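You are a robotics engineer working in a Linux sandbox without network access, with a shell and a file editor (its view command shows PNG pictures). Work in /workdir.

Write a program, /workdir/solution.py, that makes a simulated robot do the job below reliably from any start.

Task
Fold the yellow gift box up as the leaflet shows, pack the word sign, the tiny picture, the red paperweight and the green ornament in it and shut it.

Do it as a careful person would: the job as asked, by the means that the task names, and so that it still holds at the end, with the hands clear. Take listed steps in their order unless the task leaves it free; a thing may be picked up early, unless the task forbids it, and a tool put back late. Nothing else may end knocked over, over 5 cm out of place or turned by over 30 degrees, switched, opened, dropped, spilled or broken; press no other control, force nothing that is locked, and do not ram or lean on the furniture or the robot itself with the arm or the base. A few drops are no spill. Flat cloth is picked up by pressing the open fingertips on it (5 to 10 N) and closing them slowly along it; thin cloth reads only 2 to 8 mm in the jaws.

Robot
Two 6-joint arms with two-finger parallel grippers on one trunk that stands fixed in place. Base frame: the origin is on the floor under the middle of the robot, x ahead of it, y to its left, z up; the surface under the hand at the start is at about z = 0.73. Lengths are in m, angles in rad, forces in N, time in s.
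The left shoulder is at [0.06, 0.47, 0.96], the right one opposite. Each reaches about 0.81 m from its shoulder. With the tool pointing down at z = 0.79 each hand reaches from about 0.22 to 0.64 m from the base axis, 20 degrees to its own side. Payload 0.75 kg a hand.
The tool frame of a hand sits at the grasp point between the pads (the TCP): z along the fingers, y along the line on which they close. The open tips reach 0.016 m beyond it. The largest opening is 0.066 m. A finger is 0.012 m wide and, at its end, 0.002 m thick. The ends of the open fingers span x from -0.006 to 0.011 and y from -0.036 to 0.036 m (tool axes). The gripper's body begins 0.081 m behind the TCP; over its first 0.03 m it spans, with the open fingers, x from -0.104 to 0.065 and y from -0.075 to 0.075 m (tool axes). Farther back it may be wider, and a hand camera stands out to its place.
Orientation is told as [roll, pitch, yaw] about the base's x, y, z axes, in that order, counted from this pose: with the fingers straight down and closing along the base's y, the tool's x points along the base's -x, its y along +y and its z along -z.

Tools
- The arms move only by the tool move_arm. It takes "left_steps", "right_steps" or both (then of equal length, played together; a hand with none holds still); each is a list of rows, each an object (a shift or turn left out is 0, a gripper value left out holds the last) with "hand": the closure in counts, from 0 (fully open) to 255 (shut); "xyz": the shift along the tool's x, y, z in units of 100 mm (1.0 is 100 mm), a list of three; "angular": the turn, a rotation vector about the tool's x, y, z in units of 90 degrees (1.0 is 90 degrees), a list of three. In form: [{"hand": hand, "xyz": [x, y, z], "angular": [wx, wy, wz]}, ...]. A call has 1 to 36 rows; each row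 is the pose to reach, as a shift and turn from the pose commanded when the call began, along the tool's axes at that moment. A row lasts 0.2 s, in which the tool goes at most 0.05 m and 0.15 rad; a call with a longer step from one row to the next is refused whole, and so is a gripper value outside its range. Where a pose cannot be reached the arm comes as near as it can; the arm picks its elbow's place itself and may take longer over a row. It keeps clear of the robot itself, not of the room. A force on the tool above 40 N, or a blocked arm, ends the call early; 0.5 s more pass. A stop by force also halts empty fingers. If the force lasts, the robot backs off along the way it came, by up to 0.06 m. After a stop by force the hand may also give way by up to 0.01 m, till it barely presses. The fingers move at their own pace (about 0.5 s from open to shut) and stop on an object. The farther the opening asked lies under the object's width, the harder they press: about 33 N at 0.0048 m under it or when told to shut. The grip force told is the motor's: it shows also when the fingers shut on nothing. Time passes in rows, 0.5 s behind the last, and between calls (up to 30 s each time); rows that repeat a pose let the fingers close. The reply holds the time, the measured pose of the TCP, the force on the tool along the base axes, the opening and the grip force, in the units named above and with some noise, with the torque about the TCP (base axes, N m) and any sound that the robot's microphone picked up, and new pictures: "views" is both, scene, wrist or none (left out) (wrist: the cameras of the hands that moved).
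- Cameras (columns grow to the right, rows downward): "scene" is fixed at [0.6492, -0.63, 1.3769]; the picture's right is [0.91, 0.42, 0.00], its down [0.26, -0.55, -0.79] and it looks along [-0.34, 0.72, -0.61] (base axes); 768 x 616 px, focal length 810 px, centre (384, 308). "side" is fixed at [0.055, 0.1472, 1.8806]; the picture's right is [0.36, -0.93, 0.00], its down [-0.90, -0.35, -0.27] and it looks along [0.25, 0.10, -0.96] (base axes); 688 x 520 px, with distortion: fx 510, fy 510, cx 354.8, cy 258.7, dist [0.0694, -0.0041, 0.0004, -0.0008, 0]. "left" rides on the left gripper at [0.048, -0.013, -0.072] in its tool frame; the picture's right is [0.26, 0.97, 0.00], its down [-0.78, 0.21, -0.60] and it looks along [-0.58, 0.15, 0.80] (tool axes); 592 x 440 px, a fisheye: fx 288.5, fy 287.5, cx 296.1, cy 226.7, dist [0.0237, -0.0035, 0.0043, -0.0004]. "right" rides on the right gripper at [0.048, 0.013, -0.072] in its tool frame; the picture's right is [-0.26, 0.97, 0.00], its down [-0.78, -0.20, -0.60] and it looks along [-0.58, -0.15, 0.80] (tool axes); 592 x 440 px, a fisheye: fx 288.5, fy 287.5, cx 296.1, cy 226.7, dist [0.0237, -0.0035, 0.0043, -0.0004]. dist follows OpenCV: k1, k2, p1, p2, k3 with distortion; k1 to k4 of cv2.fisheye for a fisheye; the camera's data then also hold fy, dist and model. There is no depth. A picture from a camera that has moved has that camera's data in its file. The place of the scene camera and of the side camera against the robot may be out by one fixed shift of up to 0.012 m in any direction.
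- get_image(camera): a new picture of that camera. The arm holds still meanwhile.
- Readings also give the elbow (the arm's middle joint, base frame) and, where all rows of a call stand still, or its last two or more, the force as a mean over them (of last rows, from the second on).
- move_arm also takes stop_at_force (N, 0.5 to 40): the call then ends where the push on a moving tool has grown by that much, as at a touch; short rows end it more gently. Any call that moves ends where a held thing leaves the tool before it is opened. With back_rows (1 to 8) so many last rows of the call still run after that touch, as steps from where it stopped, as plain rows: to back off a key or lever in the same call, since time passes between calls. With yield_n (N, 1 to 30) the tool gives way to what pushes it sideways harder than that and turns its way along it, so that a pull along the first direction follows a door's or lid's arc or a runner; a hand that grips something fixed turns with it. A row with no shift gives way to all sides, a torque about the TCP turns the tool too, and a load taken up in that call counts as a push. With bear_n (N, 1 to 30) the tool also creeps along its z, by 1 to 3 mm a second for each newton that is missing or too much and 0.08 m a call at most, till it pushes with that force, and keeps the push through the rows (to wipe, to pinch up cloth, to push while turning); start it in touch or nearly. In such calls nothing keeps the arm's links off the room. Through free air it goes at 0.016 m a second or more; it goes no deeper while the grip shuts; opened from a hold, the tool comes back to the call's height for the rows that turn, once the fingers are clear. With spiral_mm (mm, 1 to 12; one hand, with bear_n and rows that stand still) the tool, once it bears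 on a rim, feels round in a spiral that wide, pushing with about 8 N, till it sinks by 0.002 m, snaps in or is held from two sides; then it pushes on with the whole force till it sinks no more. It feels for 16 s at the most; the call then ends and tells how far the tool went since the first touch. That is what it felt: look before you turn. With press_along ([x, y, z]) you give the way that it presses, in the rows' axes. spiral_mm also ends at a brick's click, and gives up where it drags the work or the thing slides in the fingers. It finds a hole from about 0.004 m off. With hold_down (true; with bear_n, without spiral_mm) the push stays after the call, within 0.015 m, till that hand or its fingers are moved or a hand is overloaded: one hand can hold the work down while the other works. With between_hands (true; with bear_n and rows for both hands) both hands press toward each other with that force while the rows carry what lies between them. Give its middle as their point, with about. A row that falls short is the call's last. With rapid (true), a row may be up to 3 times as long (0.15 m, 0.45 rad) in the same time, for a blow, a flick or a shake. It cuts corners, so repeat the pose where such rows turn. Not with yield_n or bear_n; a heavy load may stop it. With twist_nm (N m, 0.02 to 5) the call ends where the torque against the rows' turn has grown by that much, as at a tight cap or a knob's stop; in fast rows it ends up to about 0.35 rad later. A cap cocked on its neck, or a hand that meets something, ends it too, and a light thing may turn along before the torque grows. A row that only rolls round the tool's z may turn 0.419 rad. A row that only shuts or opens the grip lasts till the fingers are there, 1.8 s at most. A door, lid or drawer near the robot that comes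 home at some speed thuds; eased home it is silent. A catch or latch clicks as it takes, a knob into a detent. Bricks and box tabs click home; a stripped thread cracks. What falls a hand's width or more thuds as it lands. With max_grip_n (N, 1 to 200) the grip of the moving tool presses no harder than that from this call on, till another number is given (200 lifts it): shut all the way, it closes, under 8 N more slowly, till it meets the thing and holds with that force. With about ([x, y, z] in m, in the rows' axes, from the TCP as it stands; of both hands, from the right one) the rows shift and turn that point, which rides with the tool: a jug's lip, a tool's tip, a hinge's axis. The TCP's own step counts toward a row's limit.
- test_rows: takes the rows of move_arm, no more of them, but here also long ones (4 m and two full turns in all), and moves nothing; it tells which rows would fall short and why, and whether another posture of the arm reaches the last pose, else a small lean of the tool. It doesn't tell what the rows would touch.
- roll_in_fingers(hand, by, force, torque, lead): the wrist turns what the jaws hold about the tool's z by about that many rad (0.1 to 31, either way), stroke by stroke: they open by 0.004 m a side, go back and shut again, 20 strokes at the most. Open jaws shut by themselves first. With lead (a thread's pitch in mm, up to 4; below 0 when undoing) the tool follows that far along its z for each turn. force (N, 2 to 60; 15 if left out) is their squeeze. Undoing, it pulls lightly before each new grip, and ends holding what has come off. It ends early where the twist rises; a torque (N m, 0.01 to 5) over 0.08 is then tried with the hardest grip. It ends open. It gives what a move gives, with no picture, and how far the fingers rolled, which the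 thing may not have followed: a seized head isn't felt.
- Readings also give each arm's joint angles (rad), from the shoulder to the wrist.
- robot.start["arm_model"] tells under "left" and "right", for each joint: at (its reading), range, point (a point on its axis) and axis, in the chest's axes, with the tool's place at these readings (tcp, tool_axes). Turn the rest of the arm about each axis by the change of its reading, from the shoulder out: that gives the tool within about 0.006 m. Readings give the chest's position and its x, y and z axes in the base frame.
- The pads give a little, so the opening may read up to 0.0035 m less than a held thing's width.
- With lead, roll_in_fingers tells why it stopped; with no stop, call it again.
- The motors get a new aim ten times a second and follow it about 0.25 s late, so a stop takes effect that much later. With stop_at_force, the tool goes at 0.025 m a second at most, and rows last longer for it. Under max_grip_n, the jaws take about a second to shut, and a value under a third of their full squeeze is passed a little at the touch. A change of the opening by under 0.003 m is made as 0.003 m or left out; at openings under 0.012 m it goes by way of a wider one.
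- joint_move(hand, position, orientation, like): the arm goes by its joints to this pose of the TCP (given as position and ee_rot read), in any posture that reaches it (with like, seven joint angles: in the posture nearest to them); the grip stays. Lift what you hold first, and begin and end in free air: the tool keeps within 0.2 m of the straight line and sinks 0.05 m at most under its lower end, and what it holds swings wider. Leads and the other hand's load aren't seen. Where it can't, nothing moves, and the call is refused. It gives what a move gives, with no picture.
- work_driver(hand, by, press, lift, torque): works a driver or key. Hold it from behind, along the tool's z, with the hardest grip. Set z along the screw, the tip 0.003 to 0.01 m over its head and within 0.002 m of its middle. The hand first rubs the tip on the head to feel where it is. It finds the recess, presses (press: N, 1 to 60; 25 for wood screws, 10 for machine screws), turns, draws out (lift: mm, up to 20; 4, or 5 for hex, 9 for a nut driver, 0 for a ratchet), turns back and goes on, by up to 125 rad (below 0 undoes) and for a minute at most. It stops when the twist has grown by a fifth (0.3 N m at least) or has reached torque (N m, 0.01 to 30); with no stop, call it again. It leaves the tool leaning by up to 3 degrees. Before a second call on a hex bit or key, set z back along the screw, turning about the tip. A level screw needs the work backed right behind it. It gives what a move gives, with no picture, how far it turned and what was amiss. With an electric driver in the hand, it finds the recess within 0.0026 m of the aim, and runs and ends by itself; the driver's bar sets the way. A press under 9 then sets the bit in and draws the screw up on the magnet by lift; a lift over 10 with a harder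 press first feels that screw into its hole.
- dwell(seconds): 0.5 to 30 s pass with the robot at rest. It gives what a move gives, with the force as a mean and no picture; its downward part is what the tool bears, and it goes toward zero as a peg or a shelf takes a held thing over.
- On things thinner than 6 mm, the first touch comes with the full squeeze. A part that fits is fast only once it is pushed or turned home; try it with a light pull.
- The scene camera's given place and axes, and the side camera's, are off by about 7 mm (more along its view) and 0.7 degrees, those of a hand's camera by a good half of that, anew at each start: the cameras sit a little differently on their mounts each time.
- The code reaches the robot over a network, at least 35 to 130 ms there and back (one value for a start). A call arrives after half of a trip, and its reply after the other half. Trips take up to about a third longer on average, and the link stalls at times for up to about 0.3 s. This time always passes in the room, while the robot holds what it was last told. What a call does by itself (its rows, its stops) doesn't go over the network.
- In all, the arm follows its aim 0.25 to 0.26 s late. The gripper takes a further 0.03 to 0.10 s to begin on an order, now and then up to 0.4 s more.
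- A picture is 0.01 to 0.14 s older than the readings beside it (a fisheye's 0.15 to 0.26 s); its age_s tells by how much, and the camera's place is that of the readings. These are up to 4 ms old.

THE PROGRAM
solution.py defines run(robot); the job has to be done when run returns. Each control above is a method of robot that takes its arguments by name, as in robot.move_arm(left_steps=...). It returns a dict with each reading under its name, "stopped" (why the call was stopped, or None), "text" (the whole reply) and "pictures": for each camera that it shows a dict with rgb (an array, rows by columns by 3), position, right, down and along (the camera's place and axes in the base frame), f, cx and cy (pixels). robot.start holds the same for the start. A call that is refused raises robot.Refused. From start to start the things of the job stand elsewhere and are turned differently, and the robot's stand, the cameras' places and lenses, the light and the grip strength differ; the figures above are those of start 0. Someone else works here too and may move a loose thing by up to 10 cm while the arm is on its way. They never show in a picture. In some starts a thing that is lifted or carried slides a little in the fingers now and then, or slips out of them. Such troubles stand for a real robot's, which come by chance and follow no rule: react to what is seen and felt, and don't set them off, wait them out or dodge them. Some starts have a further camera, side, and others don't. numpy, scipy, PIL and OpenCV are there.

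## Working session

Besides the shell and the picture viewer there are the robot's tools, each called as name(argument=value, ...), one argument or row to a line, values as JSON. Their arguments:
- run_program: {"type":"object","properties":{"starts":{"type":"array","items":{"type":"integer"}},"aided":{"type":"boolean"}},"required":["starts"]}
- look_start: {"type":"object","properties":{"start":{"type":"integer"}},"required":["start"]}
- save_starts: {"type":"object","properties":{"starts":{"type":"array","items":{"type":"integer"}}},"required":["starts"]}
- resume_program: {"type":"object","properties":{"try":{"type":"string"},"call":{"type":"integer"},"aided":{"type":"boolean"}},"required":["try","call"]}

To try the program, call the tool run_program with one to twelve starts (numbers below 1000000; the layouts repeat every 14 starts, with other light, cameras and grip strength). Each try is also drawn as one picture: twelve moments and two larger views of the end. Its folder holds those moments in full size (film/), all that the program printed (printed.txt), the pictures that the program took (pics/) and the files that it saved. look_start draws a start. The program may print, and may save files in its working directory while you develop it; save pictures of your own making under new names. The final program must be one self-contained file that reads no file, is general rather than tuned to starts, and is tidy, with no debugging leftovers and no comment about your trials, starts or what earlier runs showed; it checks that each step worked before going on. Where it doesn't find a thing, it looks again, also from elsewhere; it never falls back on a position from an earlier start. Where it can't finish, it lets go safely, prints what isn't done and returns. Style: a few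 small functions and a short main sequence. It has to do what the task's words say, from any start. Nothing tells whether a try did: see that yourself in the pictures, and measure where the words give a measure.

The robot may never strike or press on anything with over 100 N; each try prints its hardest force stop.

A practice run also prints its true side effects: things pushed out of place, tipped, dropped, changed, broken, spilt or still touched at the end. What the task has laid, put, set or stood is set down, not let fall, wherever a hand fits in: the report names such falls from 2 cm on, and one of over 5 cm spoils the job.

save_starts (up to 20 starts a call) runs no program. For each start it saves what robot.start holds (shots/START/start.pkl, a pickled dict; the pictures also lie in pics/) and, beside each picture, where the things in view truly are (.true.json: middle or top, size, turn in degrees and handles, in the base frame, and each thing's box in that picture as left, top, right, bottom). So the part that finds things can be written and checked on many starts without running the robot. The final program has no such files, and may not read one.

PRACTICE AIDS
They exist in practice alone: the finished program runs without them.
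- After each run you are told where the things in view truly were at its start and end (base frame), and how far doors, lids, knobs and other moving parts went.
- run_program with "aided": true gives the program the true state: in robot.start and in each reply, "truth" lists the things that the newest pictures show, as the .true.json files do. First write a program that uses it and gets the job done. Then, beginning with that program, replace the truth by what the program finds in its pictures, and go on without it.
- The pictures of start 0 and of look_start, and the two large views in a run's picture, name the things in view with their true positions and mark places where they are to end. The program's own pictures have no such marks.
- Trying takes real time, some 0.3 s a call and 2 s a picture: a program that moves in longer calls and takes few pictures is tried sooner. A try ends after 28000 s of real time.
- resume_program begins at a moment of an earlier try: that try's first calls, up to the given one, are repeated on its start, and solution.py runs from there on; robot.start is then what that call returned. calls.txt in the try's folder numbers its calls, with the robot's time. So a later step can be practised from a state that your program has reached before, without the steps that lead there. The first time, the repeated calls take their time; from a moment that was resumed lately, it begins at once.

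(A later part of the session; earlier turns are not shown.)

```bash
cd /workdir; cat src/p6.py
```

```text
# ---------------------------------------------------------------- moving about and looking

# Ways to look at a point: the camera's height, and the hand's tilt, swing and roll.
SURVEY = [(0.25, 5, 0, 0), (0.18, 0, 50, 15), (0.17, 10, -50, -15), (0.16, 0, 0, 25), (0.16, 15, 20, -25), (0.16, 0, -20, 0)]
LOOKS = [(0.22, 5, 0, 0), (0.18, 28, 20, 0), (0.3, 10, -25, 0), (0.3, 20, 25, 0), (0.34, 0, 0, 0)]
Hold = namedtuple('Hold', 'worth arm pose finger hull')


def vantage(arm, target, height, tilt, swing, roll):
    """The tool's pose from which the hand's camera sees the target well."""
    outward = unit((target - arm.shoulder) * (1, 1, 0))
    R = turn(outward, roll) @ lean(turn(Z, swing) @ outward, tilt)
    ray = R @ (-sin(18), 0, cos(18))
    T = pose(target + ray * height / ray[2] - R @ (0.048, 0, -0.072), R)
    wrist = backed(T, 200)[:3, 3] - arm.shoulder
    beyond = max(0, norm(wrist[:2]) - np.sqrt(0.575 ** 2 - wrist[2] ** 2))
    return moved(T, -unit(wrist * (1, 1, 0)) * beyond * 1000)


class Job(Rig):
    """The robot, with what it knows of the box, the table and the gifts, and the hold that it has on the box."""

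    def __init__(self, robot):
        super().__init__(robot)
        self.box, self.table, self.around, self.gifts, self.hold = Box(0.35, 0.1, 0, {}), None, [], {}, None

    def fly(self, arm, T, grip=None, rest=1):
        """Goes to a pose by the joints, in an arch where that keeps the hand clearer of everything."""
        if arm.astray:
            self.regain(arm)
        things = cloud(self.box.standing(), *self.around, *self.other(arm).hull())
        start, end = arm.q + arm.offset, arm.joints(T)
        shares = np.linspace(0, 1, int(max(np.abs(end - start).max() / 0.09, gap(arm.pose, T)[0] / 0.035)) + 2)[1:]
        routes = []
        for height in (0, 40, 80, 130):
            route = [moved(arm.chain(start + (end - start) * t)[0], Z * height * min(1, 4 * t, 4 - 4 * t)) for t in shares]
            hulls, room = arm.sweep(route, arm.opening)
            if hulls is not None:
                room = min(30, room + 20, distance(things, hulls), (hulls[..., 2].min() - TABLE) * 1000)
            routes.append((room - height / 50, route))
        room, route = max(routes, key=lambda option: option[0])
        if 0 <= room < 6:
            raise Trouble('the %s hand has no free way' % arm.name)
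        self.go(arm, *route, step=45, grip=grip, rest=rest)

    def park(self, arm):
        T = pose([0.3, -0.3 * arm.side, 0.98], DOWN)
        if max(gap(arm.pose, T)) > 0.05:
            self.fly(arm, T)

    def descend(self, arm, T, grip, slanting=False):
        """Comes to 5 mm short of a pose, from above or along the fingers."""
        short = [backed(T, mm) if slanting else moved(T, Z * mm) for mm in (75, 20, 5)]
        self.fly(arm, short[0], grip)
        self.go(arm, short[1])
        self.go(arm, short[2], step=5)

    def rise(self, arm, mm=70):
        T = arm.pose
        self.go(arm, T, step=6, rest=0)
        self.go(arm, moved(T, Z * mm), step=20)

    def skim(self, arm, T, grip, finger):
        """Touches the table at a pose and lifts the fingertip off it by a hair. Gives the shift (mm) that this takes."""
        self.descend(arm, T, grip)
        self.bear(arm, [moved(T, Z * h) for h in (3, 1, 0, -1)], [-Z * f for f in (0, 0, 1, 2)], finger)
        floor = arm.point(finger)[2]
        for lift in np.arange(-0.8, 3, 0.4):
            self.bear(arm, [moved(T, Z * lift)], [0 * Z])
            if arm.point(finger)[2] > floor + 0.0004:
                break
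        return Z * lift

    def press(self, hold, force, against=0):
        """Presses the base down with a fingertip, and holds against what the other hand will do."""
        self.hold = hold
        self.descend(hold.arm, hold.pose, 0)
        steps = (3, 0, 0), (1, 0, 0), (0, 0.2, 0), (0, 0.5, 0), (0, 0.8, 0), (0, 1, 0), (0, 1, 0.5), (0, 1, 1)
        self.bear(hold.arm, [moved(hold.pose, Z * h) for h, _, _ in steps], [against * u - Z * force * t for _, t, u in steps], hold.finger)

    def clamp(self, arm, T, opening=46):
        """Takes card by its faces."""
        self.descend(arm, T, opening, slanting=True)
        self.go(arm, T, step=3)
        self.go(arm, T, grip=0, rest=3, free=False)
        if not 0.7 < arm.opening < 14:
            raise Trouble('the %s hand missed the card' % arm.name)

    def pinch(self, hold):
        self.hold = hold
        self.clamp(hold.arm, hold.pose)

    def weigh_down(self, force):
        self.bear(self.hold.arm, [self.hold.pose] * 3, [-Z * force * share / 3 for share in (1, 2, 3)])

    def work(self, arm, poses, forces, finger=TIP):
        """Moves a hand against the forces, while the other one weighs the box down and holds against them."""
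        other = self.hold.arm
        orders = {arm: arm.orders(poses, forces, finger),
                  other: other.orders([self.hold.pose] * len(poses), [-force * (1, 1, 0) - Z * 14 for force in forces])}
        self.play({hand: Q + Q[-1:] for hand, Q in orders.items()})

    def withdraw(self, arm):
        """Opens the jaws off any card, draws the hand back along its fingers and parks it."""
        if arm.astray:
            self.regain(arm)
        T = arm.pose
        if T[2, 3] < TABLE + 0.2:
            self.go(arm, T, grip=max(arm.opening + 8, 30) if arm.opening > 0.7 else 0, rest=2, free=False, max_grip_n=200)
            self.go(arm, max(backed(T, 70), moved(T, Z * 70), key=lambda away: arm.sweep([away], 30)[1] > 0))
        self.park(arm)

    def let_go(self):
        """Takes both hands off the box, the one that holds it last."""
        holder, self.hold = self.hold and self.hold.arm, None
        for arm in sorted(self.arms, key=lambda arm: arm is holder):
            self.withdraw(arm)

    def snap(self, arm):
        return View(self.call('get_image', camera=arm.name)['pictures'][arm.name], self.arms, arm)

    def look(self, arm, target, *way):
        self.fly(arm, vantage(arm, target, *way), OPEN, rest=2)
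        return self.snap(arm)

    def overview(self):
        """Views from the fixed cameras."""
        cameras = [name for name in self.robot.start['pictures'] if name not in HANDS]
        return [View(self.call('get_image', camera=name)['pictures'][name], self.arms) for name in cameras]

    def survey(self):
        """Finds the flat blank and what stands around it, and learns the arms' errors from views of it."""
        for _ in range(3):
            self.let_go()
            self.box, views = search(self.box, self.overview(), range(-180, 180, 4)), []
            for arm in self.arms:
                arm.offset, arm.mount = np.zeros((2, 6))
                for way in SURVEY:
                    views.append(self.look(arm, self.box.point(-Y * 30 * arm.side), *way))
                    if len(views) == 1:
                        self.box = search(self.box, views, self.box.yaw + np.arange(-12, 13, 3))
                    radii = (40, 30, 20, 12, 6, 3, 2) if way is SURVEY[0] else (20, 10, 5, 2)
                    self.box, share = calibrate(self.box, views, self.arms[:self.arms.index(arm) + 1], radii)
                self.park(arm)
            if share > 0.85:
                self.table = Table(views)
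                self.around = self.table.tall + self.table.low
                return
        raise Trouble('the flat box is not to be seen')

    def observe(self, expected={}):
        """Looks where the box is now and how far these creases are folded, from more sides if that is in doubt."""
        spot = np.mean([PANELS[name].outline.mean(0) for name in expected or ['base']], 0) / 2
        free = [arm for arm in self.arms if not self.hold or arm is not self.hold.arm]
        views, spans = [], {name: (angle, self.box.angles[name]) for name, angle in expected.items()}
        for arm, way in zip(free * 5, LOOKS):
            try:
                views.append(self.look(arm, self.box.point((*spot, 20)), *way))
            except Trouble:
                continue
            if len(free) > 1:
                self.park(arm)
            if len(views) < 2:
                continue
            guesses = [self.box.bent(expected), self.box][:1 + bool(expected)]
            if len(views) > 2:
                guesses += [search(guess, views, guess.yaw + np.arange(-60, 61, 4)) for guess in guesses]
            box = max((recognise(guess, views, spans) for guess in guesses), key=lambda box: agreement(box, views))
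            if certainty(box, views) > 0.62:
                self.box = box
                return
        raise Trouble('the box is not to be made out')


# ---------------------------------------------------------------- planning

Plan = namedtuple('Plan', 'worth arm choice hold')
# Points about which the flat blank can be turned, and points of its edge that can be pushed, with the way into it.
PIVOTS = [(x, y) for x in (-105, -50, 0, 50, 105) for y in (-90, -45, 0, 45, 90, 150, 210)] + [(-60, -135), (0, -135), (60, -135)]
PUSHES = [(x * s, y, way * (s, 1, 1)) for s in (1, -1) for x, y, way in ((112.5, 190, -X), (82, -138, -X), (50, 273, -Y), (48, -157.4, Y))]


def presses(job, box, arm, spots):
    """The ways for an arm to press the base down at one of the spots."""
    things, outward = cloud(box.standing(), *job.around), -box.local(arm.shoulder) * (1, 1, 0)
    for (rank, spot), tilt, swing, spin in product(enumerate(spots), (10, 25, 40), (0, -35, 35, -70, 70), (0, -45, 45, 90)):
        R = lean(turn(Z, swing) @ outward, tilt) @ turn(Z, spin)
        T = box.tool((*spot, CARD), R, toe(R))
        hulls, room = arm.sweep([T, moved(T, Z * 75)], 0)
        if room > 3:
            cost = rank + tilt / 15 + abs(swing) / 70 + abs(spin) / 90
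            yield Hold(min(room, 25, 2 * distance(things, hulls)) - cost, arm, T, toe(R), hulls[0])


def astride(box, name, spot, into, flip, cant=0):
    """The tool's pose with the fingertips on both faces of a panel at a spot, entered along a direction in the panel."""
    M = folded(box.angles)[name]
    return box.tool(apply(M, (*spot, CARD / 2)), M[:3, :3] @ aim(into, np.cross(into, Z) * flip) @ turn(Y, cant), TIP)


def pinches(job, box, arm, spots, moves=(np.eye(4),)):
    """The ways for an arm to pinch a wall at one of the spots, (wall, x, y), and to make these moves with it."""
    things = cloud(box.standing(('left side', 'right side', 'front', 'top', 'inner', 'left front ear', 'right front ear')), *job.around)
    for (rank, (name, *spot)), more, flip, cant in product(enumerate(spots), (0, 8), (1, -1), (0, -20, 20, -35, 35, -50, 50)):
        if name == 'front' and more:
            continue
        T = astride(box.bent({name: 90 if name == 'front' else 88 + more}), name, spot, -PANELS[name].way, flip, cant)
        T = moved(T, box.way(Y * 3.5 * (name == 'front')))
        hulls, room = arm.sweep([backed(T, 60)] + [move @ T for move in moves], 30)
        if room > 3:
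            yield Hold(min(room, 25, 2 * distance(things, hulls)) - rank - abs(cant) / 15 - more / 3, arm, T, TIP, hulls[1])


def plan(job, options, holds, spared=()):
    """Picks an arm, one of the options (cost, choice, poses, opening) for it and a hold for the other arm, with most room."""
    things, best = cloud(*job.around, *spared), Plan(0, None, None, None)
    for arm in job.arms:
        ways = []
        for cost, choice, poses, opening in options:
            hulls, room = arm.sweep(poses, opening)
            if room - cost > best.worth:
                ways.append((min(room, 25, 2 * distance(things, hulls)) - cost, choice, hulls))
        other = job.other(arm)
        grips = sorted(holds(other) if ways else [], key=lambda hold: -hold.worth)
        for worth, choice, hulls in sorted(ways, key=lambda way: -way[0])[:12]:
            swept = cloud(*hulls)
            for hold in grips:
                bonus = (worth + hold.worth) / 10
                if min(worth, hold.worth) + bonus <= best.worth:
                    break
                room = min(worth, hold.worth, distance(swept, hold.hull) - 12)
                if room > 0 and room + bonus > best.worth:
                    best = Plan(room + bonus, arm, choice, hold)
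    return best


def route_to(job, goal):
    """Places for the box on its way to a goal, clear of the things on the table."""
    box, routes = job.box, []
    start, change = np.array([box.x, box.y, box.yaw]), np.array([goal.x - box.x, goal.y - box.y, goal.yaw - box.yaw])
    for x, y in product((0, -0.03, 0.03), (0, 0.03, -0.03, 0.06)):
        route = [box.at(*start + change * t + np.array([x, y, 0]) * sin(180 * t)) for t in np.linspace(0, 1, 7)]
        routes.append((min(15, *map(job.table.room_for, route[1:])) - 50 * np.hypot(x, y), route))
    return max(routes, key=lambda option: option[0])[1]


def carry(job, goal):
    """Slides the box towards a goal by a wall, as far as one grip reaches."""
    box, route = job.box, route_to(job, goal)
    spots = [(name, 104 * side_of(name), y) for y in (0, 20, -20) for name in SIDES if box.angles[name] > 60]
    if box.angles['front'] > 75:
        spots = [('front', x, -92) for x in (0, 30, -30)]
    for last in range(len(route), 1, -1):
        moves = [place.T @ inv(box.T) for place in route[:last]]
        holds = [hold for arm in job.arms for hold in pinches(job, box, arm, spots, moves)]
        if holds:
            break
    else:
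        raise Trouble('the box cannot be moved')
    hold = max(holds, key=lambda hold: hold.worth)
    job.pinch(hold)
    job.go(hold.arm, *[moved(move @ hold.pose, Z * 2) for move in moves], moves[-1] @ hold.pose, step=10, free=False)
    job.box = route[last - 1]


def swivelled(box, pivot, degrees):
    place = Frame(box.x, box.y, box.yaw + degrees)
    return box.at(*(box.point((*pivot, 0)) - place.way((*pivot, 0)) / 1000)[:2], place.yaw)


def plan_swivel(job, goal):
    """The way to turn the flat blank about one fingertip, pushing an edge with another, that ends nearest a goal."""
    box = job.box
    routes = [(pivot, [swivelled(box, pivot, a) for a in np.linspace(0, angle, 13)])
              for pivot, angle in product(PIVOTS, np.r_[-50:-5:6, 8:51:6])]
    routes.sort(key=lambda option: norm(np.divide(gap(option[1][-1].T, goal.T), (0.1, 1))))
    for pivot, route in routes:
        if min(map(job.table.room_for, route[::3])) < min(8, job.table.room_for(box) - 3):
            continue
        options = []
        for (x, y, inward), tilt, spin in product(PUSHES, (30, 20), (0, 90, -90, 180)):
            R, lever = lean(-inward, tilt) @ turn(Z, spin), np.cross((x - pivot[0], y - pivot[1], 0), inward)[2]
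            tips = [(box, (x, y, 0) - inward * 12)] + [(place, (x, y, 0) - inward * 2) for place in route]
            poses = [place.tool(tip, R, toe(R)) for place, tip in tips]
            if lever * np.sign(route[-1].yaw - box.yaw) > 120:
                options.append(((30 - tilt) / 2, (route, poses, inward, toe(R)), poses[::4] + poses[-1:], 0))
        found = plan(job, options, lambda arm: presses(job, box, arm, [pivot]))
        if found.worth > 8:
            return found
    raise Trouble('the flat box cannot be turned')


def swivel(job, goal):
    """Turns the flat blank towards a goal. The pushing fingertip trails its hand, so that it cannot dig into the table."""
    _, arm, (route, poses, inward, finger), hold = plan_swivel(job, goal)
    job.press(hold, 10)
    lift = job.skim(arm, poses[0], 0, finger)
    for T, place in zip(poses[1:], route):
        job.bear(arm, [moved(T, lift)], [place.way(inward * 2)], finger)
        lift = lift + Z * np.clip(0.7 - job.box.local(arm.point(finger))[2] + (arm.force > 25), -0.7, 1) / 2
    job.go(arm, moved(arm.pose, route[-1].way(Z * 3 - inward * 8)), step=4, free=False)
    job.rise(arm)
    job.box = route[-1]


def settle(job, planner, station, enough=np.inf):
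    """Gives a step's plan. Unless the hands have enough room as it is, the box is first brought to a station, or near it."""
    shifts = product((0, -15, 15, -30, 30), (0, 15, -15, 30, -30), (0, 7, -7, 14, -14))
    goals = [(norm((x, y, 2.5 * yaw)), job.box.at(*np.add(station, (x / 1000, y / 1000, yaw)))) for x, y, yaw in shifts]
    goals.sort(key=lambda option: option[0] + 3 * max(0, 15 - job.table.room_for(option[1])))
    goal = next((goal for _, goal in goals[:60] if planner(goal).worth > 8), None)
    for moves in range(5 if goal else 0):
        found, near = planner(job.box), norm(np.divide(gap(job.box.T, goal.T), (0.012, 0.06))) < 1 + moves / 2
        if found.worth > (0 if near else enough):
            return found
        (carry if max(job.box.angles[name] for name in SIDES) > 60 else swivel)(job, goal)
        job.let_go()
        job.observe()
    raise Trouble('there is no place where both hands reach the box')
```

```bash
cd /workdir; cat src/p7.py
```

```text
# ---------------------------------------------------------------- folding the walls

# Places of the box (x, y, yaw) at which both arms can do a step.
STATIONS = {'sides': (0.345, 0.11, -60), 'ears': (0.36, 0.14, -28), 'left front ear': (0.42, 0.165, -24),
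            'front': (0.358, 0.078, -22), 'lid': (0.328, 0.13, -18), 'pack': (0.315, 0.08, -42)}
# A fingertip's way (y, z) from under the front wall till that stands.
STAND = [(-178, 3), (-151, 3), (-148, 12), (-142, 21), (-135, 29), (-127, 36), (-118, 42), (-108, 46), (-99, 44), (-93, 36), (-87, 29),
         (-79, 27), (-73, 27), (-73, 27)]
# The leading fingertip's way while it rolls the inner wall over and down: y, z, opening, tilt, push, press.
ROLL = [(-140, 42, 60, 12, 0, 0), (-122, 52, 60, 12, 0, 0), (-106, 62, 60, 12, 1, 0), (-92, 69, 60, 12, 2, 0), (-78, 72, 60, 12, 3, 0),
        (-65, 72, 60, 12, 3, 1), (-53, 68, 60, 12, 3, 2), (-44, 61, 60, 12, 3, 3), (-38, 52, 60, 12, 2, 4), (-36, 44, 60, 12, 1, 5),
        (-36, 37, 56, 12, 0, 6), (-38, 31, 48, 12, 0, 6), (-41, 25, 40, 10, 0, 6), (-41, 19, 36, 6, 0, 5), (-40, 13, 36, 2, 0, 4),
        (-40, 8, 36, 0, 0, 4)]


def opposite(name):
    return SIDES[1 - SIDES.index(name)]


def prise_stroke(box, name, y, R, angles):
    """The poses that take the far edge of the blank up round a side's crease, and the way out to that edge in each."""
    far = Flap(opposite(name), y)
    far.crease = Flap(name, y).crease
    return [box.tool(far.under(a, 210.5), R, fingertip(R, -far.inward, 56)) for a in angles], [box.way(far.out(a)) for a in angles]


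def plan_prise(job, box, name):
    plans, way = [], PANELS[name].way
    slants = list(product((30, 40, 15), (0, -25, 25))) if box.angles[opposite(name)] > 6 else [(7, 0)]
    for y in (0, -25, 25, -50, 50):
        options = []
        for (tilt, swing), flip in product(slants, (1, -1)):
            R = turn(Z, swing) @ lean(way, tilt, Y * flip)
            options.append((abs(swing) / 8 + abs(y) / 25, (y, R, 2 if tilt > 20 else 5.5), prise_stroke(box, name, y, R, (0, 13, 26, 40))[0], OPEN))
        plans.append(plan(job, options, lambda arm: presses(job, box, arm, [(102 * side_of(name), y)])))
        if plans[-1].worth > 20:
            break
    return max(plans, key=lambda found: found.worth)


def prise_side(job, name, tried):
    """Holds a side down and opens the rest of the blank like a book, so that the side stays a little up afterwards.

    The far edge is taken up by a finger that closes on it gently: by friction, or from below if it is off the table.
    """
    _, arm, (y, R, push), hold = settle(job, lambda box: plan_prise(job, box, name), STATIONS['sides'], 17)
    angles = np.r_[0, 0, 0:3:0.3, 3:12, 12:24:1.5, 24:41:2]
    poses, ways = prise_stroke(job.box, name, y, R, angles)
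    forces = [Z * min(a, 0.8) - way * push for a, way in zip(angles, ways)]
    start = moved(poses[0], Z * 5 * abs(poses[0][2, 1]))
    job.press(hold, 20, against=ways[0] * push * 0.5)
    lift = job.skim(arm, start, OPEN, fingertip(R, -PANELS[name].way, OPEN))
    poses, arm.grip = [moved(T, lift) for T in poses], 40
    job.bear(arm, [moved(start, lift)] * 6 + poses[:1] * 4, [0 * Z] * 10, max_grip_n=4.5 + (0, 1, -0.7, 2, 0)[tried])
    job.bear(arm, poses, forces)
    job.wait(8)
    job.bear(arm, poses[:11:-2], forces[:11:-2])
    job.go(arm, moved(arm.pose, ways[0] * 4), step=4, grip=OPEN, rest=2, free=False, max_grip_n=200)
    job.go(arm, moved(arm.pose, ways[0] * 15), step=8, rest=0)
    job.rise(arm, 50)
    job.let_go()


def side_stroke(box, flap, R, first=0, last=155):
    """The poses and forces that push a side wall far over, and the fingertip that does it."""
    angles, finger = np.r_[7, 7, 12:135:10, 137:last + 1:4.5], fingertip(R, -flap.inward, 36)
    angles = angles[angles > first - 25]
    tips = [np.maximum(flap.under(a, flap.length) - flap.out(max(a, 72)) * min(10, 5 + a / 12), (-np.inf, -np.inf, 2.5)) for a in angles]
    forces = [flap.out(a + 90) * np.interp(a, (0, 80, 130, 152), (0, 4, 5, 10)) + flap.inward * np.interp(a, (30, 80), (4, 0)) for a in angles]
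    return [box.tool(tip, R, finger) for tip in tips], [box.way(force) * (a > first) for a, force in zip(angles, forces)], finger


def plan_side(job, box, name):
    plans = []
    for end in (1, -1):
        options = []
        for y, tilt, swing, flip in product((10, 30), (12, 24, 36), (0, -25, 25), (1, -1)):
            flap = Flap(name, y * end)
            R = turn(Z, swing) @ lean(flap.inward, tilt, Y * flip)
            poses = side_stroke(box, flap, R)[0]
            options.append((y / 20 + tilt / 12 + abs(swing) / 8, (flap, R), poses[::4] + poses[-1:], 36))
        spots = [(x * side_of(name), y * end) for y in (0, -20) for x in (-10, -35)]
        plans.append(plan(job, options, lambda arm: presses(job, box, arm, spots)))
    return max(plans, key=lambda found: found.worth)


def fold_side(job, name, tried):
    """Gets a finger under a side wall and holds it far over, so that it springs back to upright."""
    _, arm, (flap, R), hold = settle(job, lambda box: plan_side(job, box, name), STATIONS['sides'], 17)
    poses, forces, finger = side_stroke(job.box, flap, R, job.box.angles[name] - 10, 155 + 5 * tried)
    outward = job.box.way(-flap.inward)
    start = moved(poses[0], outward * 9)
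    job.press(hold, 22, against=outward * 4)
    job.descend(arm, start, 36, slanting=True)
    job.go(arm, start, step=3, free=False)
    job.bear(arm, [blend(start, poses[0], 0.5), poses[0]] + poses[:-5], [0 * Z, forces[0] / 3] + forces[:-5], finger)
    for T, force in zip(poses[-5:], forces[-5:]):
        if arm.force < 27:
            job.bear(arm, [T], [force], finger)
    job.wait(20)
    job.go(arm, *[moved(arm.pose, outward * mm + Z * h) for mm, h in ((30, 10), (40, 70))], step=10)
    job.let_go()


def ear_stroke(box, name, R, last=145):
    """The poses and forces that push an ear far round, low down."""
    side, first = PANELS[name].parent, box.angles[name]
    angles, gaps = np.r_[first, first, np.linspace(first, last, 16)], np.r_[24, 12, [3] * 16]
    places = [folded({side: min(90, box.angles[side] + 4), name: a})[name] for a in angles]
    poses = [box.tool(apply(M, (97 * side_of(name), 101 * PANELS[name].way[1], -off)), R, TIP) for M, off in zip(places, gaps)]
    return poses, [box.way(M[:3, 2]) * max(a - max(first, 0), 0) / 80 for M, a in zip(places, angles)]


def plan_ear(job, box, name):
    s, end, options = side_of(name), PANELS[name].way[1], []
    for swing, tilt, spin in product((0, -20, 20, -35), (40, 30, 50), (0, 180)):
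        R = lean(turn(Z, swing * s * end) @ Y * -end, tilt) @ turn(Z, spin)
        poses = ear_stroke(box, name, R)[0]
        options.append((abs(tilt - 40) / 5 + abs(swing) / 5, R, poses[::6] + poses[-1:], 0))
    spots = [(x * s, y * end) for x, y in ((0, -20), (-35, -20), (0, -45), (-35, -45), (0, 10))]
    return plan(job, options, lambda arm: presses(job, box, arm, spots))


def fold_ear(job, name, tried):
    _, arm, R, hold = settle(job, lambda box: plan_ear(job, box, name), STATIONS.get(name, STATIONS['ears']))
    job.press(hold, 18)
    poses, forces = ear_stroke(job.box, name, R, min(145 + 9 * tried, 165))
    job.descend(arm, poses[0], 0, slanting=True)
    job.go(arm, poses[0], step=3)
    job.bear(arm, poses, forces)
    job.wait(15)
    job.go(arm, *poses[-2:-9:-1], step=8, rest=0)
    job.rise(arm, 50)
    job.let_go()


def stand_stroke(box, R):
    return [box.tool((-30, y, z), R, toe(R)) for y, z in STAND]


def roll_stroke(box, x, flip):
    axes = [lean(Y, tilt, X * flip) for _, _, _, tilt, _, _ in ROLL]
    return [box.tool((x, y, z), R, fingertip(R, Y, opening)) for (y, z, opening, *_), R in zip(ROLL, axes)]


def squeezing(box, x, flip, y, tilt):
    return box.tool((x, y, 8), lean(Y, tilt, X * flip), TIP)


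def plan_front(job, box):
    options = []
    for x, flip, swing in product((-15, 0, 12), (1, -1), (20, 35, 0)):
        R = lean(turn(Z, swing) @ Y, 45)
        stand, roll = stand_stroke(box, R), roll_stroke(box, x, flip)
        poses = stand[::3] + [blend(stand[-1], roll[0], 0.5)] + roll[::3] + [squeezing(box, x, flip, -62, -4)]
        options.append((abs(swing - 20) / 10 + (x + 15) / 8, (x, R, flip), poses, 60))
    spots = [('left side', -110, y) for y in (20, 30, 10)]
    return plan(job, options, lambda arm: pinches(job, box, arm, spots, [np.eye(4), box.tipped(230, 6)]))


def stand_front(job, arm, R):
    """Tips the box to get a finger under the front wall, and holds that wall upright so that its crease sets."""
    box, hold, poses = job.box, job.hold, stand_stroke(job.box, R)
    job.go(hold.arm, box.tipped(230, 6) @ hold.pose, step=5, free=False)
    job.descend(arm, poses[0], 0, slanting=True)
    job.go(arm, *poses[:2], step=5, free=False)
    job.go(hold.arm, hold.pose, step=5, free=False)
    job.weigh_down(14)
    job.work(arm, poses[2:], [box.way(Y * np.interp(y, (-150, -100, -73), (0, 2, 6.5))) for y, _ in STAND[2:]], toe(R))
    job.wait(20)
    back = [moved(poses[-1], box.way(-Y * mm)) for mm in (0, 5, 12, 22, 34, 55, 75)]
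    job.work(arm, back, [box.way(Y * f) for f in (6, 4, 2, 1, 0, 0, 0)], toe(R))
    job.go(arm, moved(back[-1], Z * 60))


def latch_front(job, arm, x, flip):
    """Rolls the inner wall over and down, squeezes it against the front wall and rocks it till its tabs click."""
    box, poses, job.heard = job.box, roll_stroke(job.box, x, flip), ''
    job.descend(arm, poses[0], 60)
    for T, (_, _, arm.grip, _, push, press) in zip(poses, ROLL):
        job.work(arm, [T], [box.way(Y * push - Z * press)])
    arm.grip = 0
    job.work(arm, [squeezing(box, x, flip, y, 0) for y in (-59, -61, -62, -62)], [0 * Z] * 4)
    for tilt in (12, -2, 12, -2, 15, -4, 15, 0):
        if 'click' not in job.heard:
            job.work(arm, [squeezing(box, x, flip, -65, tilt)] * 3, [0 * Z] * 3)
    job.work(arm, [squeezing(box, x, flip, -66, 0)] * 3, [0 * Z] * 3)
    job.wait(5)
    job.go(arm, arm.pose, grip=36, rest=2, free=False)
    job.rise(arm, 60)


def fold_front(job, name, tried):
    _, arm, (x, R, flip), hold = settle(job, lambda box: plan_front(job, box), STATIONS['front'])
    job.pinch(hold)
    if job.box.angles['front'] < 35:
        stand_front(job, arm, R)
    else:
        job.weigh_down(14)
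    job.observe({'front': 53})
    if job.box.angles['front'] < 35:
        raise Trouble('the front wall did not come up')
    latch_front(job, arm, x, flip)
    job.let_go()
```

```bash
cd /workdir; cat src/p8.py src/p9.py
```

```text
# ---------------------------------------------------------------- folding the lid

def front_pinches(job, box, moves=(np.eye(4),)):
    return lambda arm: pinches(job, box, arm, [('front', x, -92) for x in (30, 0, 55)], moves)


def secure(job, planner, station):
    """Holds the box by its front wall at a station and looks again. Gives the other arm and what was chosen for it."""
    found = settle(job, planner, STATIONS[station])
    job.pinch(found.hold)
    job.weigh_down(12)
    job.observe({name: job.box.angles[name] for name in ('back', 'lid')})
    return found.arm, found.choice


def raise_stroke(box, R):
    arc = [(-125, 135, 2), (-98, 135, 2)] + [(-98 + a / 12, 135 - a / 10, a) for a in range(9, 109, 9)]
    return [box.tool((x, 70.6 + r * cos(a), r * sin(a)), R, toe(R)) for x, r, a in arc]


def plan_raise(job, box):
    options = []
    for swing, tilt, spin in product((-30, -50, -70), (45, 35), (0, 180)):
        R = lean(turn(Z, swing) @ X, tilt) @ turn(Z, spin)
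        poses = raise_stroke(box, R)
        options.append((abs(swing + 30) / 10 + (45 - tilt) / 3 + spin / 90, R, poses[::3] + poses[-1:], 0))
    return plan(job, options, front_pinches(job, box, [np.eye(4), box.tipped(-72, 17)]))


def raise_lid(job, name, tried):
    """Tips the box to get a finger under the lid, and swings the lid and the back wall up."""
    _, arm, R, hold = settle(job, lambda box: plan_raise(job, box), STATIONS['lid'])
    poses = raise_stroke(job.box, R)
    job.pinch(hold)
    job.go(hold.arm, job.box.tipped(-72, 17) @ hold.pose, step=5, free=False)
    job.descend(arm, poses[0], 0, slanting=True)
    job.go(arm, *poses[:2], step=5, free=False)
    job.go(hold.arm, hold.pose, step=5, free=False)
    job.weigh_down(12)
    job.go(arm, *poses[2:], free=False)
    job.wait(10)
    job.go(arm, *poses[-2:-7:-1], rest=0)
    job.go(arm, backed(poses[-6], 80))
    job.let_go()


def flap_stroke(box, name, cant, flip, lower):
    """The poses that turn a pinched flap of the lid over, while the lid is lowered by some degrees."""
    s = side_of(name)
    spot, into = ((103 * s, 210), (-s * sin(cant), -cos(cant), 0)) if s else ((0, 257), (sin(cant), -cos(cant), 0))
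    return [astride(box.bent({name: a, 'back': box.angles['back'] - lower * min(a, 60) / 60}), name, spot, into, flip)
            for a in np.linspace(box.angles[name], 145 if s else 122, 16)]


def plan_flap(job, box, name):
    options, cants = [], (0, 20, -20, 35) if name == 'tuck' else (30, 25, 35, 20, 45)
    for choice in product(cants, (1, -1), (0, -15, 15, 30)):
        poses = flap_stroke(box, name, *choice)
        options.append((abs(choice[0] - cants[0]) / 5 + abs(choice[2]) / 5, choice, [backed(poses[0], 60)] + poses[::3], 20))
    return plan(job, options, front_pinches(job, box))


def turn_flap(job, name, tried):
    arm, choice = secure(job, lambda box: plan_flap(job, box, name), 'lid')
    poses = flap_stroke(job.box, name, *choice)
    job.clamp(arm, poses[0], OPEN)
    job.go(arm, *poses[1:], free=False)
    job.wait(10)
    job.go(arm, *poses[-2:8:-1], free=False)
    job.let_go()


def mash_stroke(box, name, R, last=157):
    """The poses and forces that press the lid down by a standing wing's edge and then fold that wing far over."""
    flap, first, poses, forces = Flap(name, 190), box.angles[name], [], []
    steps = [(1, first, 25, 0), (1, first, 8, 0)] + [(share, first, 0, 1) for share in np.linspace(1, 0, 5)] + [(0, first, 0, 4)]
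    steps += [(0, a, 0, np.interp(a, (100, 125, 160), (8, 3, 0))) for a in np.linspace(first, last, 13)]
    for share, a, lift, press in steps:
        slope = max(148 - a, 0)
        radius = flap.length - 9 * cos(slope)
        tip = flap.under(a, radius) - flap.out(a + 90) * 9 * sin(slope) + Z * lift
        poses.append(box.tool(apply(folded({crease: share * box.angles[crease] for crease in ('back', 'lid')})['lid'], tip), R, toe(R)))
        forces.append(box.way(flap.out(a + 90) * min(150, 5 * (a - first)) / radius - flap.out(a) * press))
    return poses, forces


def plan_mash(job, box, name):
    options = []
    for tilt, swing, spin in product((38, 30), (0, 30, -30), (0, 90, -90, 180)):
        R = lean(turn(Z, swing) @ PANELS[name].way, tilt) @ turn(Z, spin)
        options.append((abs(tilt - 38) / 4 + abs(swing) / 8, R, mash_stroke(box, name, R)[0][::4], 0))
    return plan(job, options, front_pinches(job, box))


def mash_wing(job, name, tried):
    """Sharpens a wing's crease against the table, so that the wing clears the side wall."""
    arm, R = secure(job, lambda box: plan_mash(job, box, name), 'lid')
    poses, forces = mash_stroke(job.box, name, R, min(157 + 4 * tried, 168))
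    job.descend(arm, poses[0], 0)
    job.bear(arm, poses, forces, toe(R))
    job.wait(10)
    job.go(arm, *poses[-3:7:-2], moved(poses[8], Z * 90), step=10)
    job.let_go()


# ---------------------------------------------------------------- packing

def gripping(place, spin, pitch, roll, opening):
    """The tool's pose for a gift that stands at a place."""
    height = place.floor + 8 + max(0, opening / 2 * abs(sin(roll)) - 2)
    return place.tool((0, 0, height), turn(Z, spin) @ turn(X, roll) @ turn(Y, pitch) @ DOWN, TIP - Z * 5)


def plan_pack(job, name):
    """The arm, its poses for taking a gift and for setting it down, and the gift's place in the box."""
    gift, box, best = GIFTS[name], job.box, (0,)
    slot = Place(*box.point((*gift.slot, 0))[:2], box.yaw, CARD)
    things = cloud(box.standing(), *job.table.tall, *[place.solid(GIFTS[other]) for other, place in job.gifts.items() if other != name])

    def grips(arm, place, pitch, rolls, opening):
        for spin, roll in product(range(0, 360, max(gift.symmetry, 30)), rolls):
            T = gripping(place, spin, pitch, roll, opening)
            hulls, room = arm.sweep([T, moved(T, Z * 60)], opening)
            yield room if room < 0 else min(room, 20, 3 * distance(things, hulls)) - abs(roll) / 3, T

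    for arm, pitch in product(job.arms, (0, 10, -10, 20, -20, 30, -30)):
        take, put = (max(options, key=lambda option: option[0]) for options in (
            grips(arm, job.gifts[name], pitch, (0, 8, -8, 16, -16, 23, -23, 30, -30), min(gift.width + 22, OPEN)),
            grips(arm, slot, pitch, (0, 6, -6, 12, -12), gift.width + 7)))
        worth = min(take[0], put[0]) + (take[0] + put[0]) / 10 - abs(pitch) / 8
        if worth > best[0]:
            best = worth, arm, take[1], put[1], slot
    if not best[0]:
        raise Trouble('no hand can take the %s to the box' % name)
    return best[1:]


def find_gift(job, name, near):
    """Looks for a gift around a place; if it is not there, more widely and from elsewhere."""
    gift, arm = GIFTS[name], job.right
    for reach, way in zip((40, 130, 130, 220, 220), ((0.15, 20, 0, 0), (0.22, 15, 0, 0), (0.18, 25, 35, 0), (0.3, 10, -25, 0), (0.3, 20, 25, 0))):
        place = spot_gift(job.look(arm, near.point((0, 0, 20)), *way), gift, near, reach)
        if reach > 40 and place.score > 0.25:
            place = spot_gift(job.look(arm, place.point((0, 0, 20)), 0.15, *way[1:]), gift, place, 40)
        if place.score > 0.32:
            job.gifts[name] = place
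            return
    raise Trouble('the %s is not to be seen' % name)


def is_packed(job, name):
    """Whether a gift stands in the box, clear of where the lid's flaps come."""
    points = job.box.local(job.gifts[name].solid(GIFTS[name]))
    return (np.abs(points[:, :2] - (0, 3)) < (71, 59)).all()


def move_gift(job, name):
    """Takes a gift, after a last look from just above it, and sets it down in the box."""
    gift, place = GIFTS[name], job.gifts[name]
    arm, take, put, slot = plan_pack(job, name)
    job.park(job.other(arm))
    job.fly(arm, moved(take, Z * 65), gift.width + 22, rest=2)
    seen = spot_gift(job.snap(arm), gift, place, 20)
    if seen.score < 0.25 or gap(seen.T, place.T)[0] > 0.008:
        return
    job.go(arm, moved(take, Z * 20), moved(take, Z * 5), step=10)
    job.go(arm, take, step=3)
    job.go(arm, take, grip=0, rest=3, free=False)
    high, job.slipped = [moved(T, Z * (52 - foot.floor)) for T, foot in ((take, place), (put, slot))], False
    try:
        route = [arm.chain(q)[0] for q in np.linspace(*map(arm.joints, high), 9)]
        for T in [moved(T, Z * 1000 * (height - T[2, 3])) for T, height in zip(route, np.linspace(*high, 9)[:, 2, 3])]:
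            if job.slipped or arm.opening < gift.width / 2:
                return
            job.go(arm, T, step=20, rest=0, free=False)
            job.gifts[name] = Place(*T[:2, 3])
        job.go(arm, moved(put, Z * 20))
        job.go(arm, moved(put, Z), step=5)
        job.gifts[name] = slot
    finally:
        job.go(arm, moved(arm.pose, -Z), grip=gift.width + 9, rest=2, free=False)
        job.rise(arm, 80)


def pack(job):
    settle(job, lambda box: Plan(20, None, None, None), STATIONS['pack'])
    for name in GIFTS:
        find_gift(job, name, Place(*job.table.board.mean(0)[:2]))
    for name in list(GIFTS) * 2:
        for tried in range(6):
            find_gift(job, name, job.gifts[name])
            if is_packed(job, name):
                break
            if tried == 5:
                raise Trouble('the %s is not in the box' % name)
            move_gift(job, name)
    job.around = job.table.tall
    job.let_go()
    job.observe()


# ---------------------------------------------------------------- shutting

# The stages of tucking in: the lid's angle ajar, the opening, the tilt, the press, and the share of the push that is kept.
TUCK = ([(19, opening, 7, 1, 1) for opening in (58, 53, 48, 44, 41, 38, 38)] + [(ajar, 38, 26 - ajar, 2, 1) for ajar in (16, 13, 11, 9, 9)]
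        + [(9, 42, 15, 4, 0.6), (9, 47, 13.5, 4, 0.3), (9, 54, 12, 4, 0), (9, 62, 10, 4, 0)])


def swing_strokes(box, R):
    """The poses that get a fingertip under the lid's left edge, swing the lid up and over, and bring it half down."""
    def on_lid(back, lid, x, off):
        return apply(folded({'back': back, 'lid': lid})['lid'], (x, 215, -off))

    back, lid = box.angles['back'], max(box.angles['lid'], -5)
    under = [on_lid(back, lid, x, 0) * (1, 1, 0) + Z * 3 for x in (-110, -68)]
    over = [on_lid(a, min(lid, 0), -68, np.interp(a, (20, 90), (14, 8))) for a in np.linspace(back + 10, 90, 8)]
    over += [on_lid(88, a, x, 0) for a, x in ((5, -55), (13, -42), (21, -35), (29, -35), (35, -35))]
    down = [(*over[-1][:2], z) for z in np.linspace(over[-1][2] - 5, 76, 7)]
    return [[box.tool(tip, R, toe(R)) for tip in part] for part in (under, over, down)]


def plan_swing(job, box):
    options = []
    for swing, tilt, spin in product((-20, -40, 0), (45, 35), (0, 180)):
        R = lean(turn(Z, swing) @ X, tilt) @ turn(Z, spin)
        options.append((abs(swing + 20) / 10 + (45 - tilt) / 3 + spin / 90, R, sum(swing_strokes(box, R), [])[::-2], 0))
    found = plan(job, options, lambda arm: [hold for hold in pinches(job, box, arm, [('front', 52, -97)])
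                                            if -0.7 < box.way(X) @ hold.pose[:3, 2] < -0.5])
    return found._replace(worth=min(found.worth, plan_tuck(job, box).worth))


def swing_lid(job):
    """Swings the lid over. The hand at the front wall leaves before the lid reaches it; the other one stays on the lid."""
    arm, R = secure(job, lambda box: plan_swing(job, box), 'pack')
    box, (_, holder, grip, _, _), (under, over, down) = job.box, job.hold, swing_strokes(job.box, R)
    job.descend(arm, under[0], 0)
    job.go(arm, *under, step=6, free=False)
    job.go(arm, *over[:8], free=False, rest=0)
    job.go(arm, *over[8:], step=8, free=False)
    job.wait(10)
    job.go(holder, grip, step=3, free=False)
    job.go(holder, grip, grip=20, rest=3, free=False)
    job.go(holder, backed(grip, 20), moved(backed(grip, 40), box.way(X * 60 + Z * 30)))
    job.go(arm, *down, step=8, free=False)
    job.box, job.hold = box.bent({'back': 89, 'lid': 62}), None


def straddle(box, x, cant, ajar, opening, tilt):
    """The tool's pose with one fingertip on the lid, which is some degrees ajar, and the other one before its tuck."""
    R = lean(Y, tilt, X) @ turn(Y, cant)
    return box.tool((x, 70.6 - 94 * cos(ajar), 43.5 + 94 * sin(ajar)), R, fingertip(R, Y, opening))


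def plan_tuck(job, box):
    def props(arm):
        for tilt, swing, spin in product((35, 45), (0, 30, 50), (0, 180)):
            R = lean(turn(Z, swing) @ -Y, tilt) @ turn(Z, spin)
            T = box.tool((30, 77, 28), R, toe(R))
            hulls, room = arm.sweep([T, moved(T, box.way(Y * 15 + Z * 75))], 0)
            if room > 3 and arm is job.left:
                yield Hold(min(room, 25) - swing / 10 - (tilt - 35) / 5, arm, T, toe(R), hulls[0])

    stages = (19, OPEN, 7), (19, 38, 7), (9, 38, 17), (0, 62, 10)
    return plan(job, [(abs(x - 35) / 15 + abs(cant - 15) / 5, (x, cant), [straddle(box, x, cant, *stage) for stage in stages], OPEN)
                      for x, cant in product((35, 20), (0, 10, 20))], props)


def tuck_in(job):
    """One finger lowers the lid and the other one bends the tuck back past the front wall, while the back wall is propped."""
    _, arm, choice, (_, other, prop, tip, _) = plan_tuck(job, job.box)
    job.fly(arm, moved(straddle(job.box, *choice, 19, OPEN, 7), Z * 75), OPEN, rest=2)
    before, box = job.box, track(job.box, [job.snap(arm)], ['lid'])
    job.box, prop, top = box, box.T @ inv(before.T) @ prop, straddle(box, *choice, 19, OPEN, 7)
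    job.go(arm, moved(top, Z * 30))
    job.go(arm, top, step=5, free=False)
    job.rise(other)
    behind = moved(prop, box.way(Y * 15))
    job.descend(other, behind, 0)
    job.go(other, behind, prop, step=5, free=False)
    push, stay = Strut(arm, TIP, box.way(Y)), Strut(other, tip, box.way(-Y))
    for ajar, arm.grip, tilt, press, share in TUCK:
        push.force, stay.force = push.force * share, stay.force * share
        job.play({arm: push.orders(straddle(box, *choice, ajar, arm.grip, tilt), -Z * press), other: stay.orders(prop)})
        push.learn()
        stay.learn()
    poses = [straddle(box, *choice, ajar, 62, 10) for ajar in (7, 5, 3, 1, 0, 0, 0)]
    job.bear(arm, poses, [-Z * f for f in (4, 5, 6, 8, 10, 12, 12)], fingertip(top[:3, :3], box.way(Y), 62))
    job.wait(15)
    job.go(other, behind, step=8, free=False)
    job.rise(other)
    job.park(other)
    job.rise(arm)


def shut_lid(job, name, tried):
    swing_lid(job)
    tuck_in(job)
    job.let_go()
    job.wait(20)


# ---------------------------------------------------------------- the job

def insist(job, step, name, least, expected, tries=5):
    """Repeats a step till the pictures show a crease folded that far. The step should leave the expected angles."""
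    for tried in range(tries + 1):
        if job.box.angles[name] >= least * (1 - 0.025 * tried):
            return
        if tried < tries:
            try:
                step(job, name, tried)
            except Trouble as trouble:
                print('%s: %s; trying again' % (name, trouble))
                job.let_go()
            job.observe(expected)
    raise Trouble('the crease of the %s is not folded' % name)


def fold_sides(job):
    for name in SIDES:
        insist(job, prise_side, name, 9, {name: 15, opposite(name): job.box.angles[opposite(name)]})
    for name in sorted(SIDES, key=lambda name: -plan_side(job, job.box, name).worth):
        insist(job, fold_side, name, 84, {name: 93, name.replace('side', 'front ear'): -18, name.replace('side', 'back ear'): -18})


def fold_ears(job):
    for name in ('right front ear', 'right back ear', 'left back ear', 'left front ear'):
        insist(job, fold_ear, name, 86 if 'back' in name else 77, {name: 88, PANELS[name].parent: 86})


def fold_front_wall(job):
    insist(job, fold_front, 'front', 80, {'front': 89, 'top': 80, 'inner': 99})
    job.box = job.box.bent({'front': 89, 'top': 80, 'inner': 99, 'left front ear': 90, 'right front ear': 90, **dict.fromkeys(SIDES, 88)})


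def fold_lid(job):
    insist(job, raise_lid, 'back', 33, {'back': 47, 'lid': 11})
    for name, least in (('left wing', 65), ('right wing', 65), ('tuck', 58)):
        insist(job, turn_flap, name, least, {'back': job.box.angles['back'], 'lid': job.box.angles['lid'], name: least + 15})
    for name in ('left wing', 'right wing'):
        insist(job, mash_wing, name, 89, {'back': 12, 'lid': 0, name: 97})


def shut(job):
    insist(job, shut_lid, 'lid', 85, {'back': 87, 'lid': 92, 'tuck': 86}, tries=1)


def run(robot):
    job, steps = Job(robot), [Job.survey, fold_sides, fold_ears, fold_front_wall, fold_lid, pack, shut]
    try:
        while steps:
            steps[0](job)
            steps.pop(0)
    except Trouble as trouble:
        print('Not done: %s (%s).' % (', '.join(step.__name__.replace('_', ' ') for step in steps), trouble))
        with suppress(Trouble):
            job.let_go()
```

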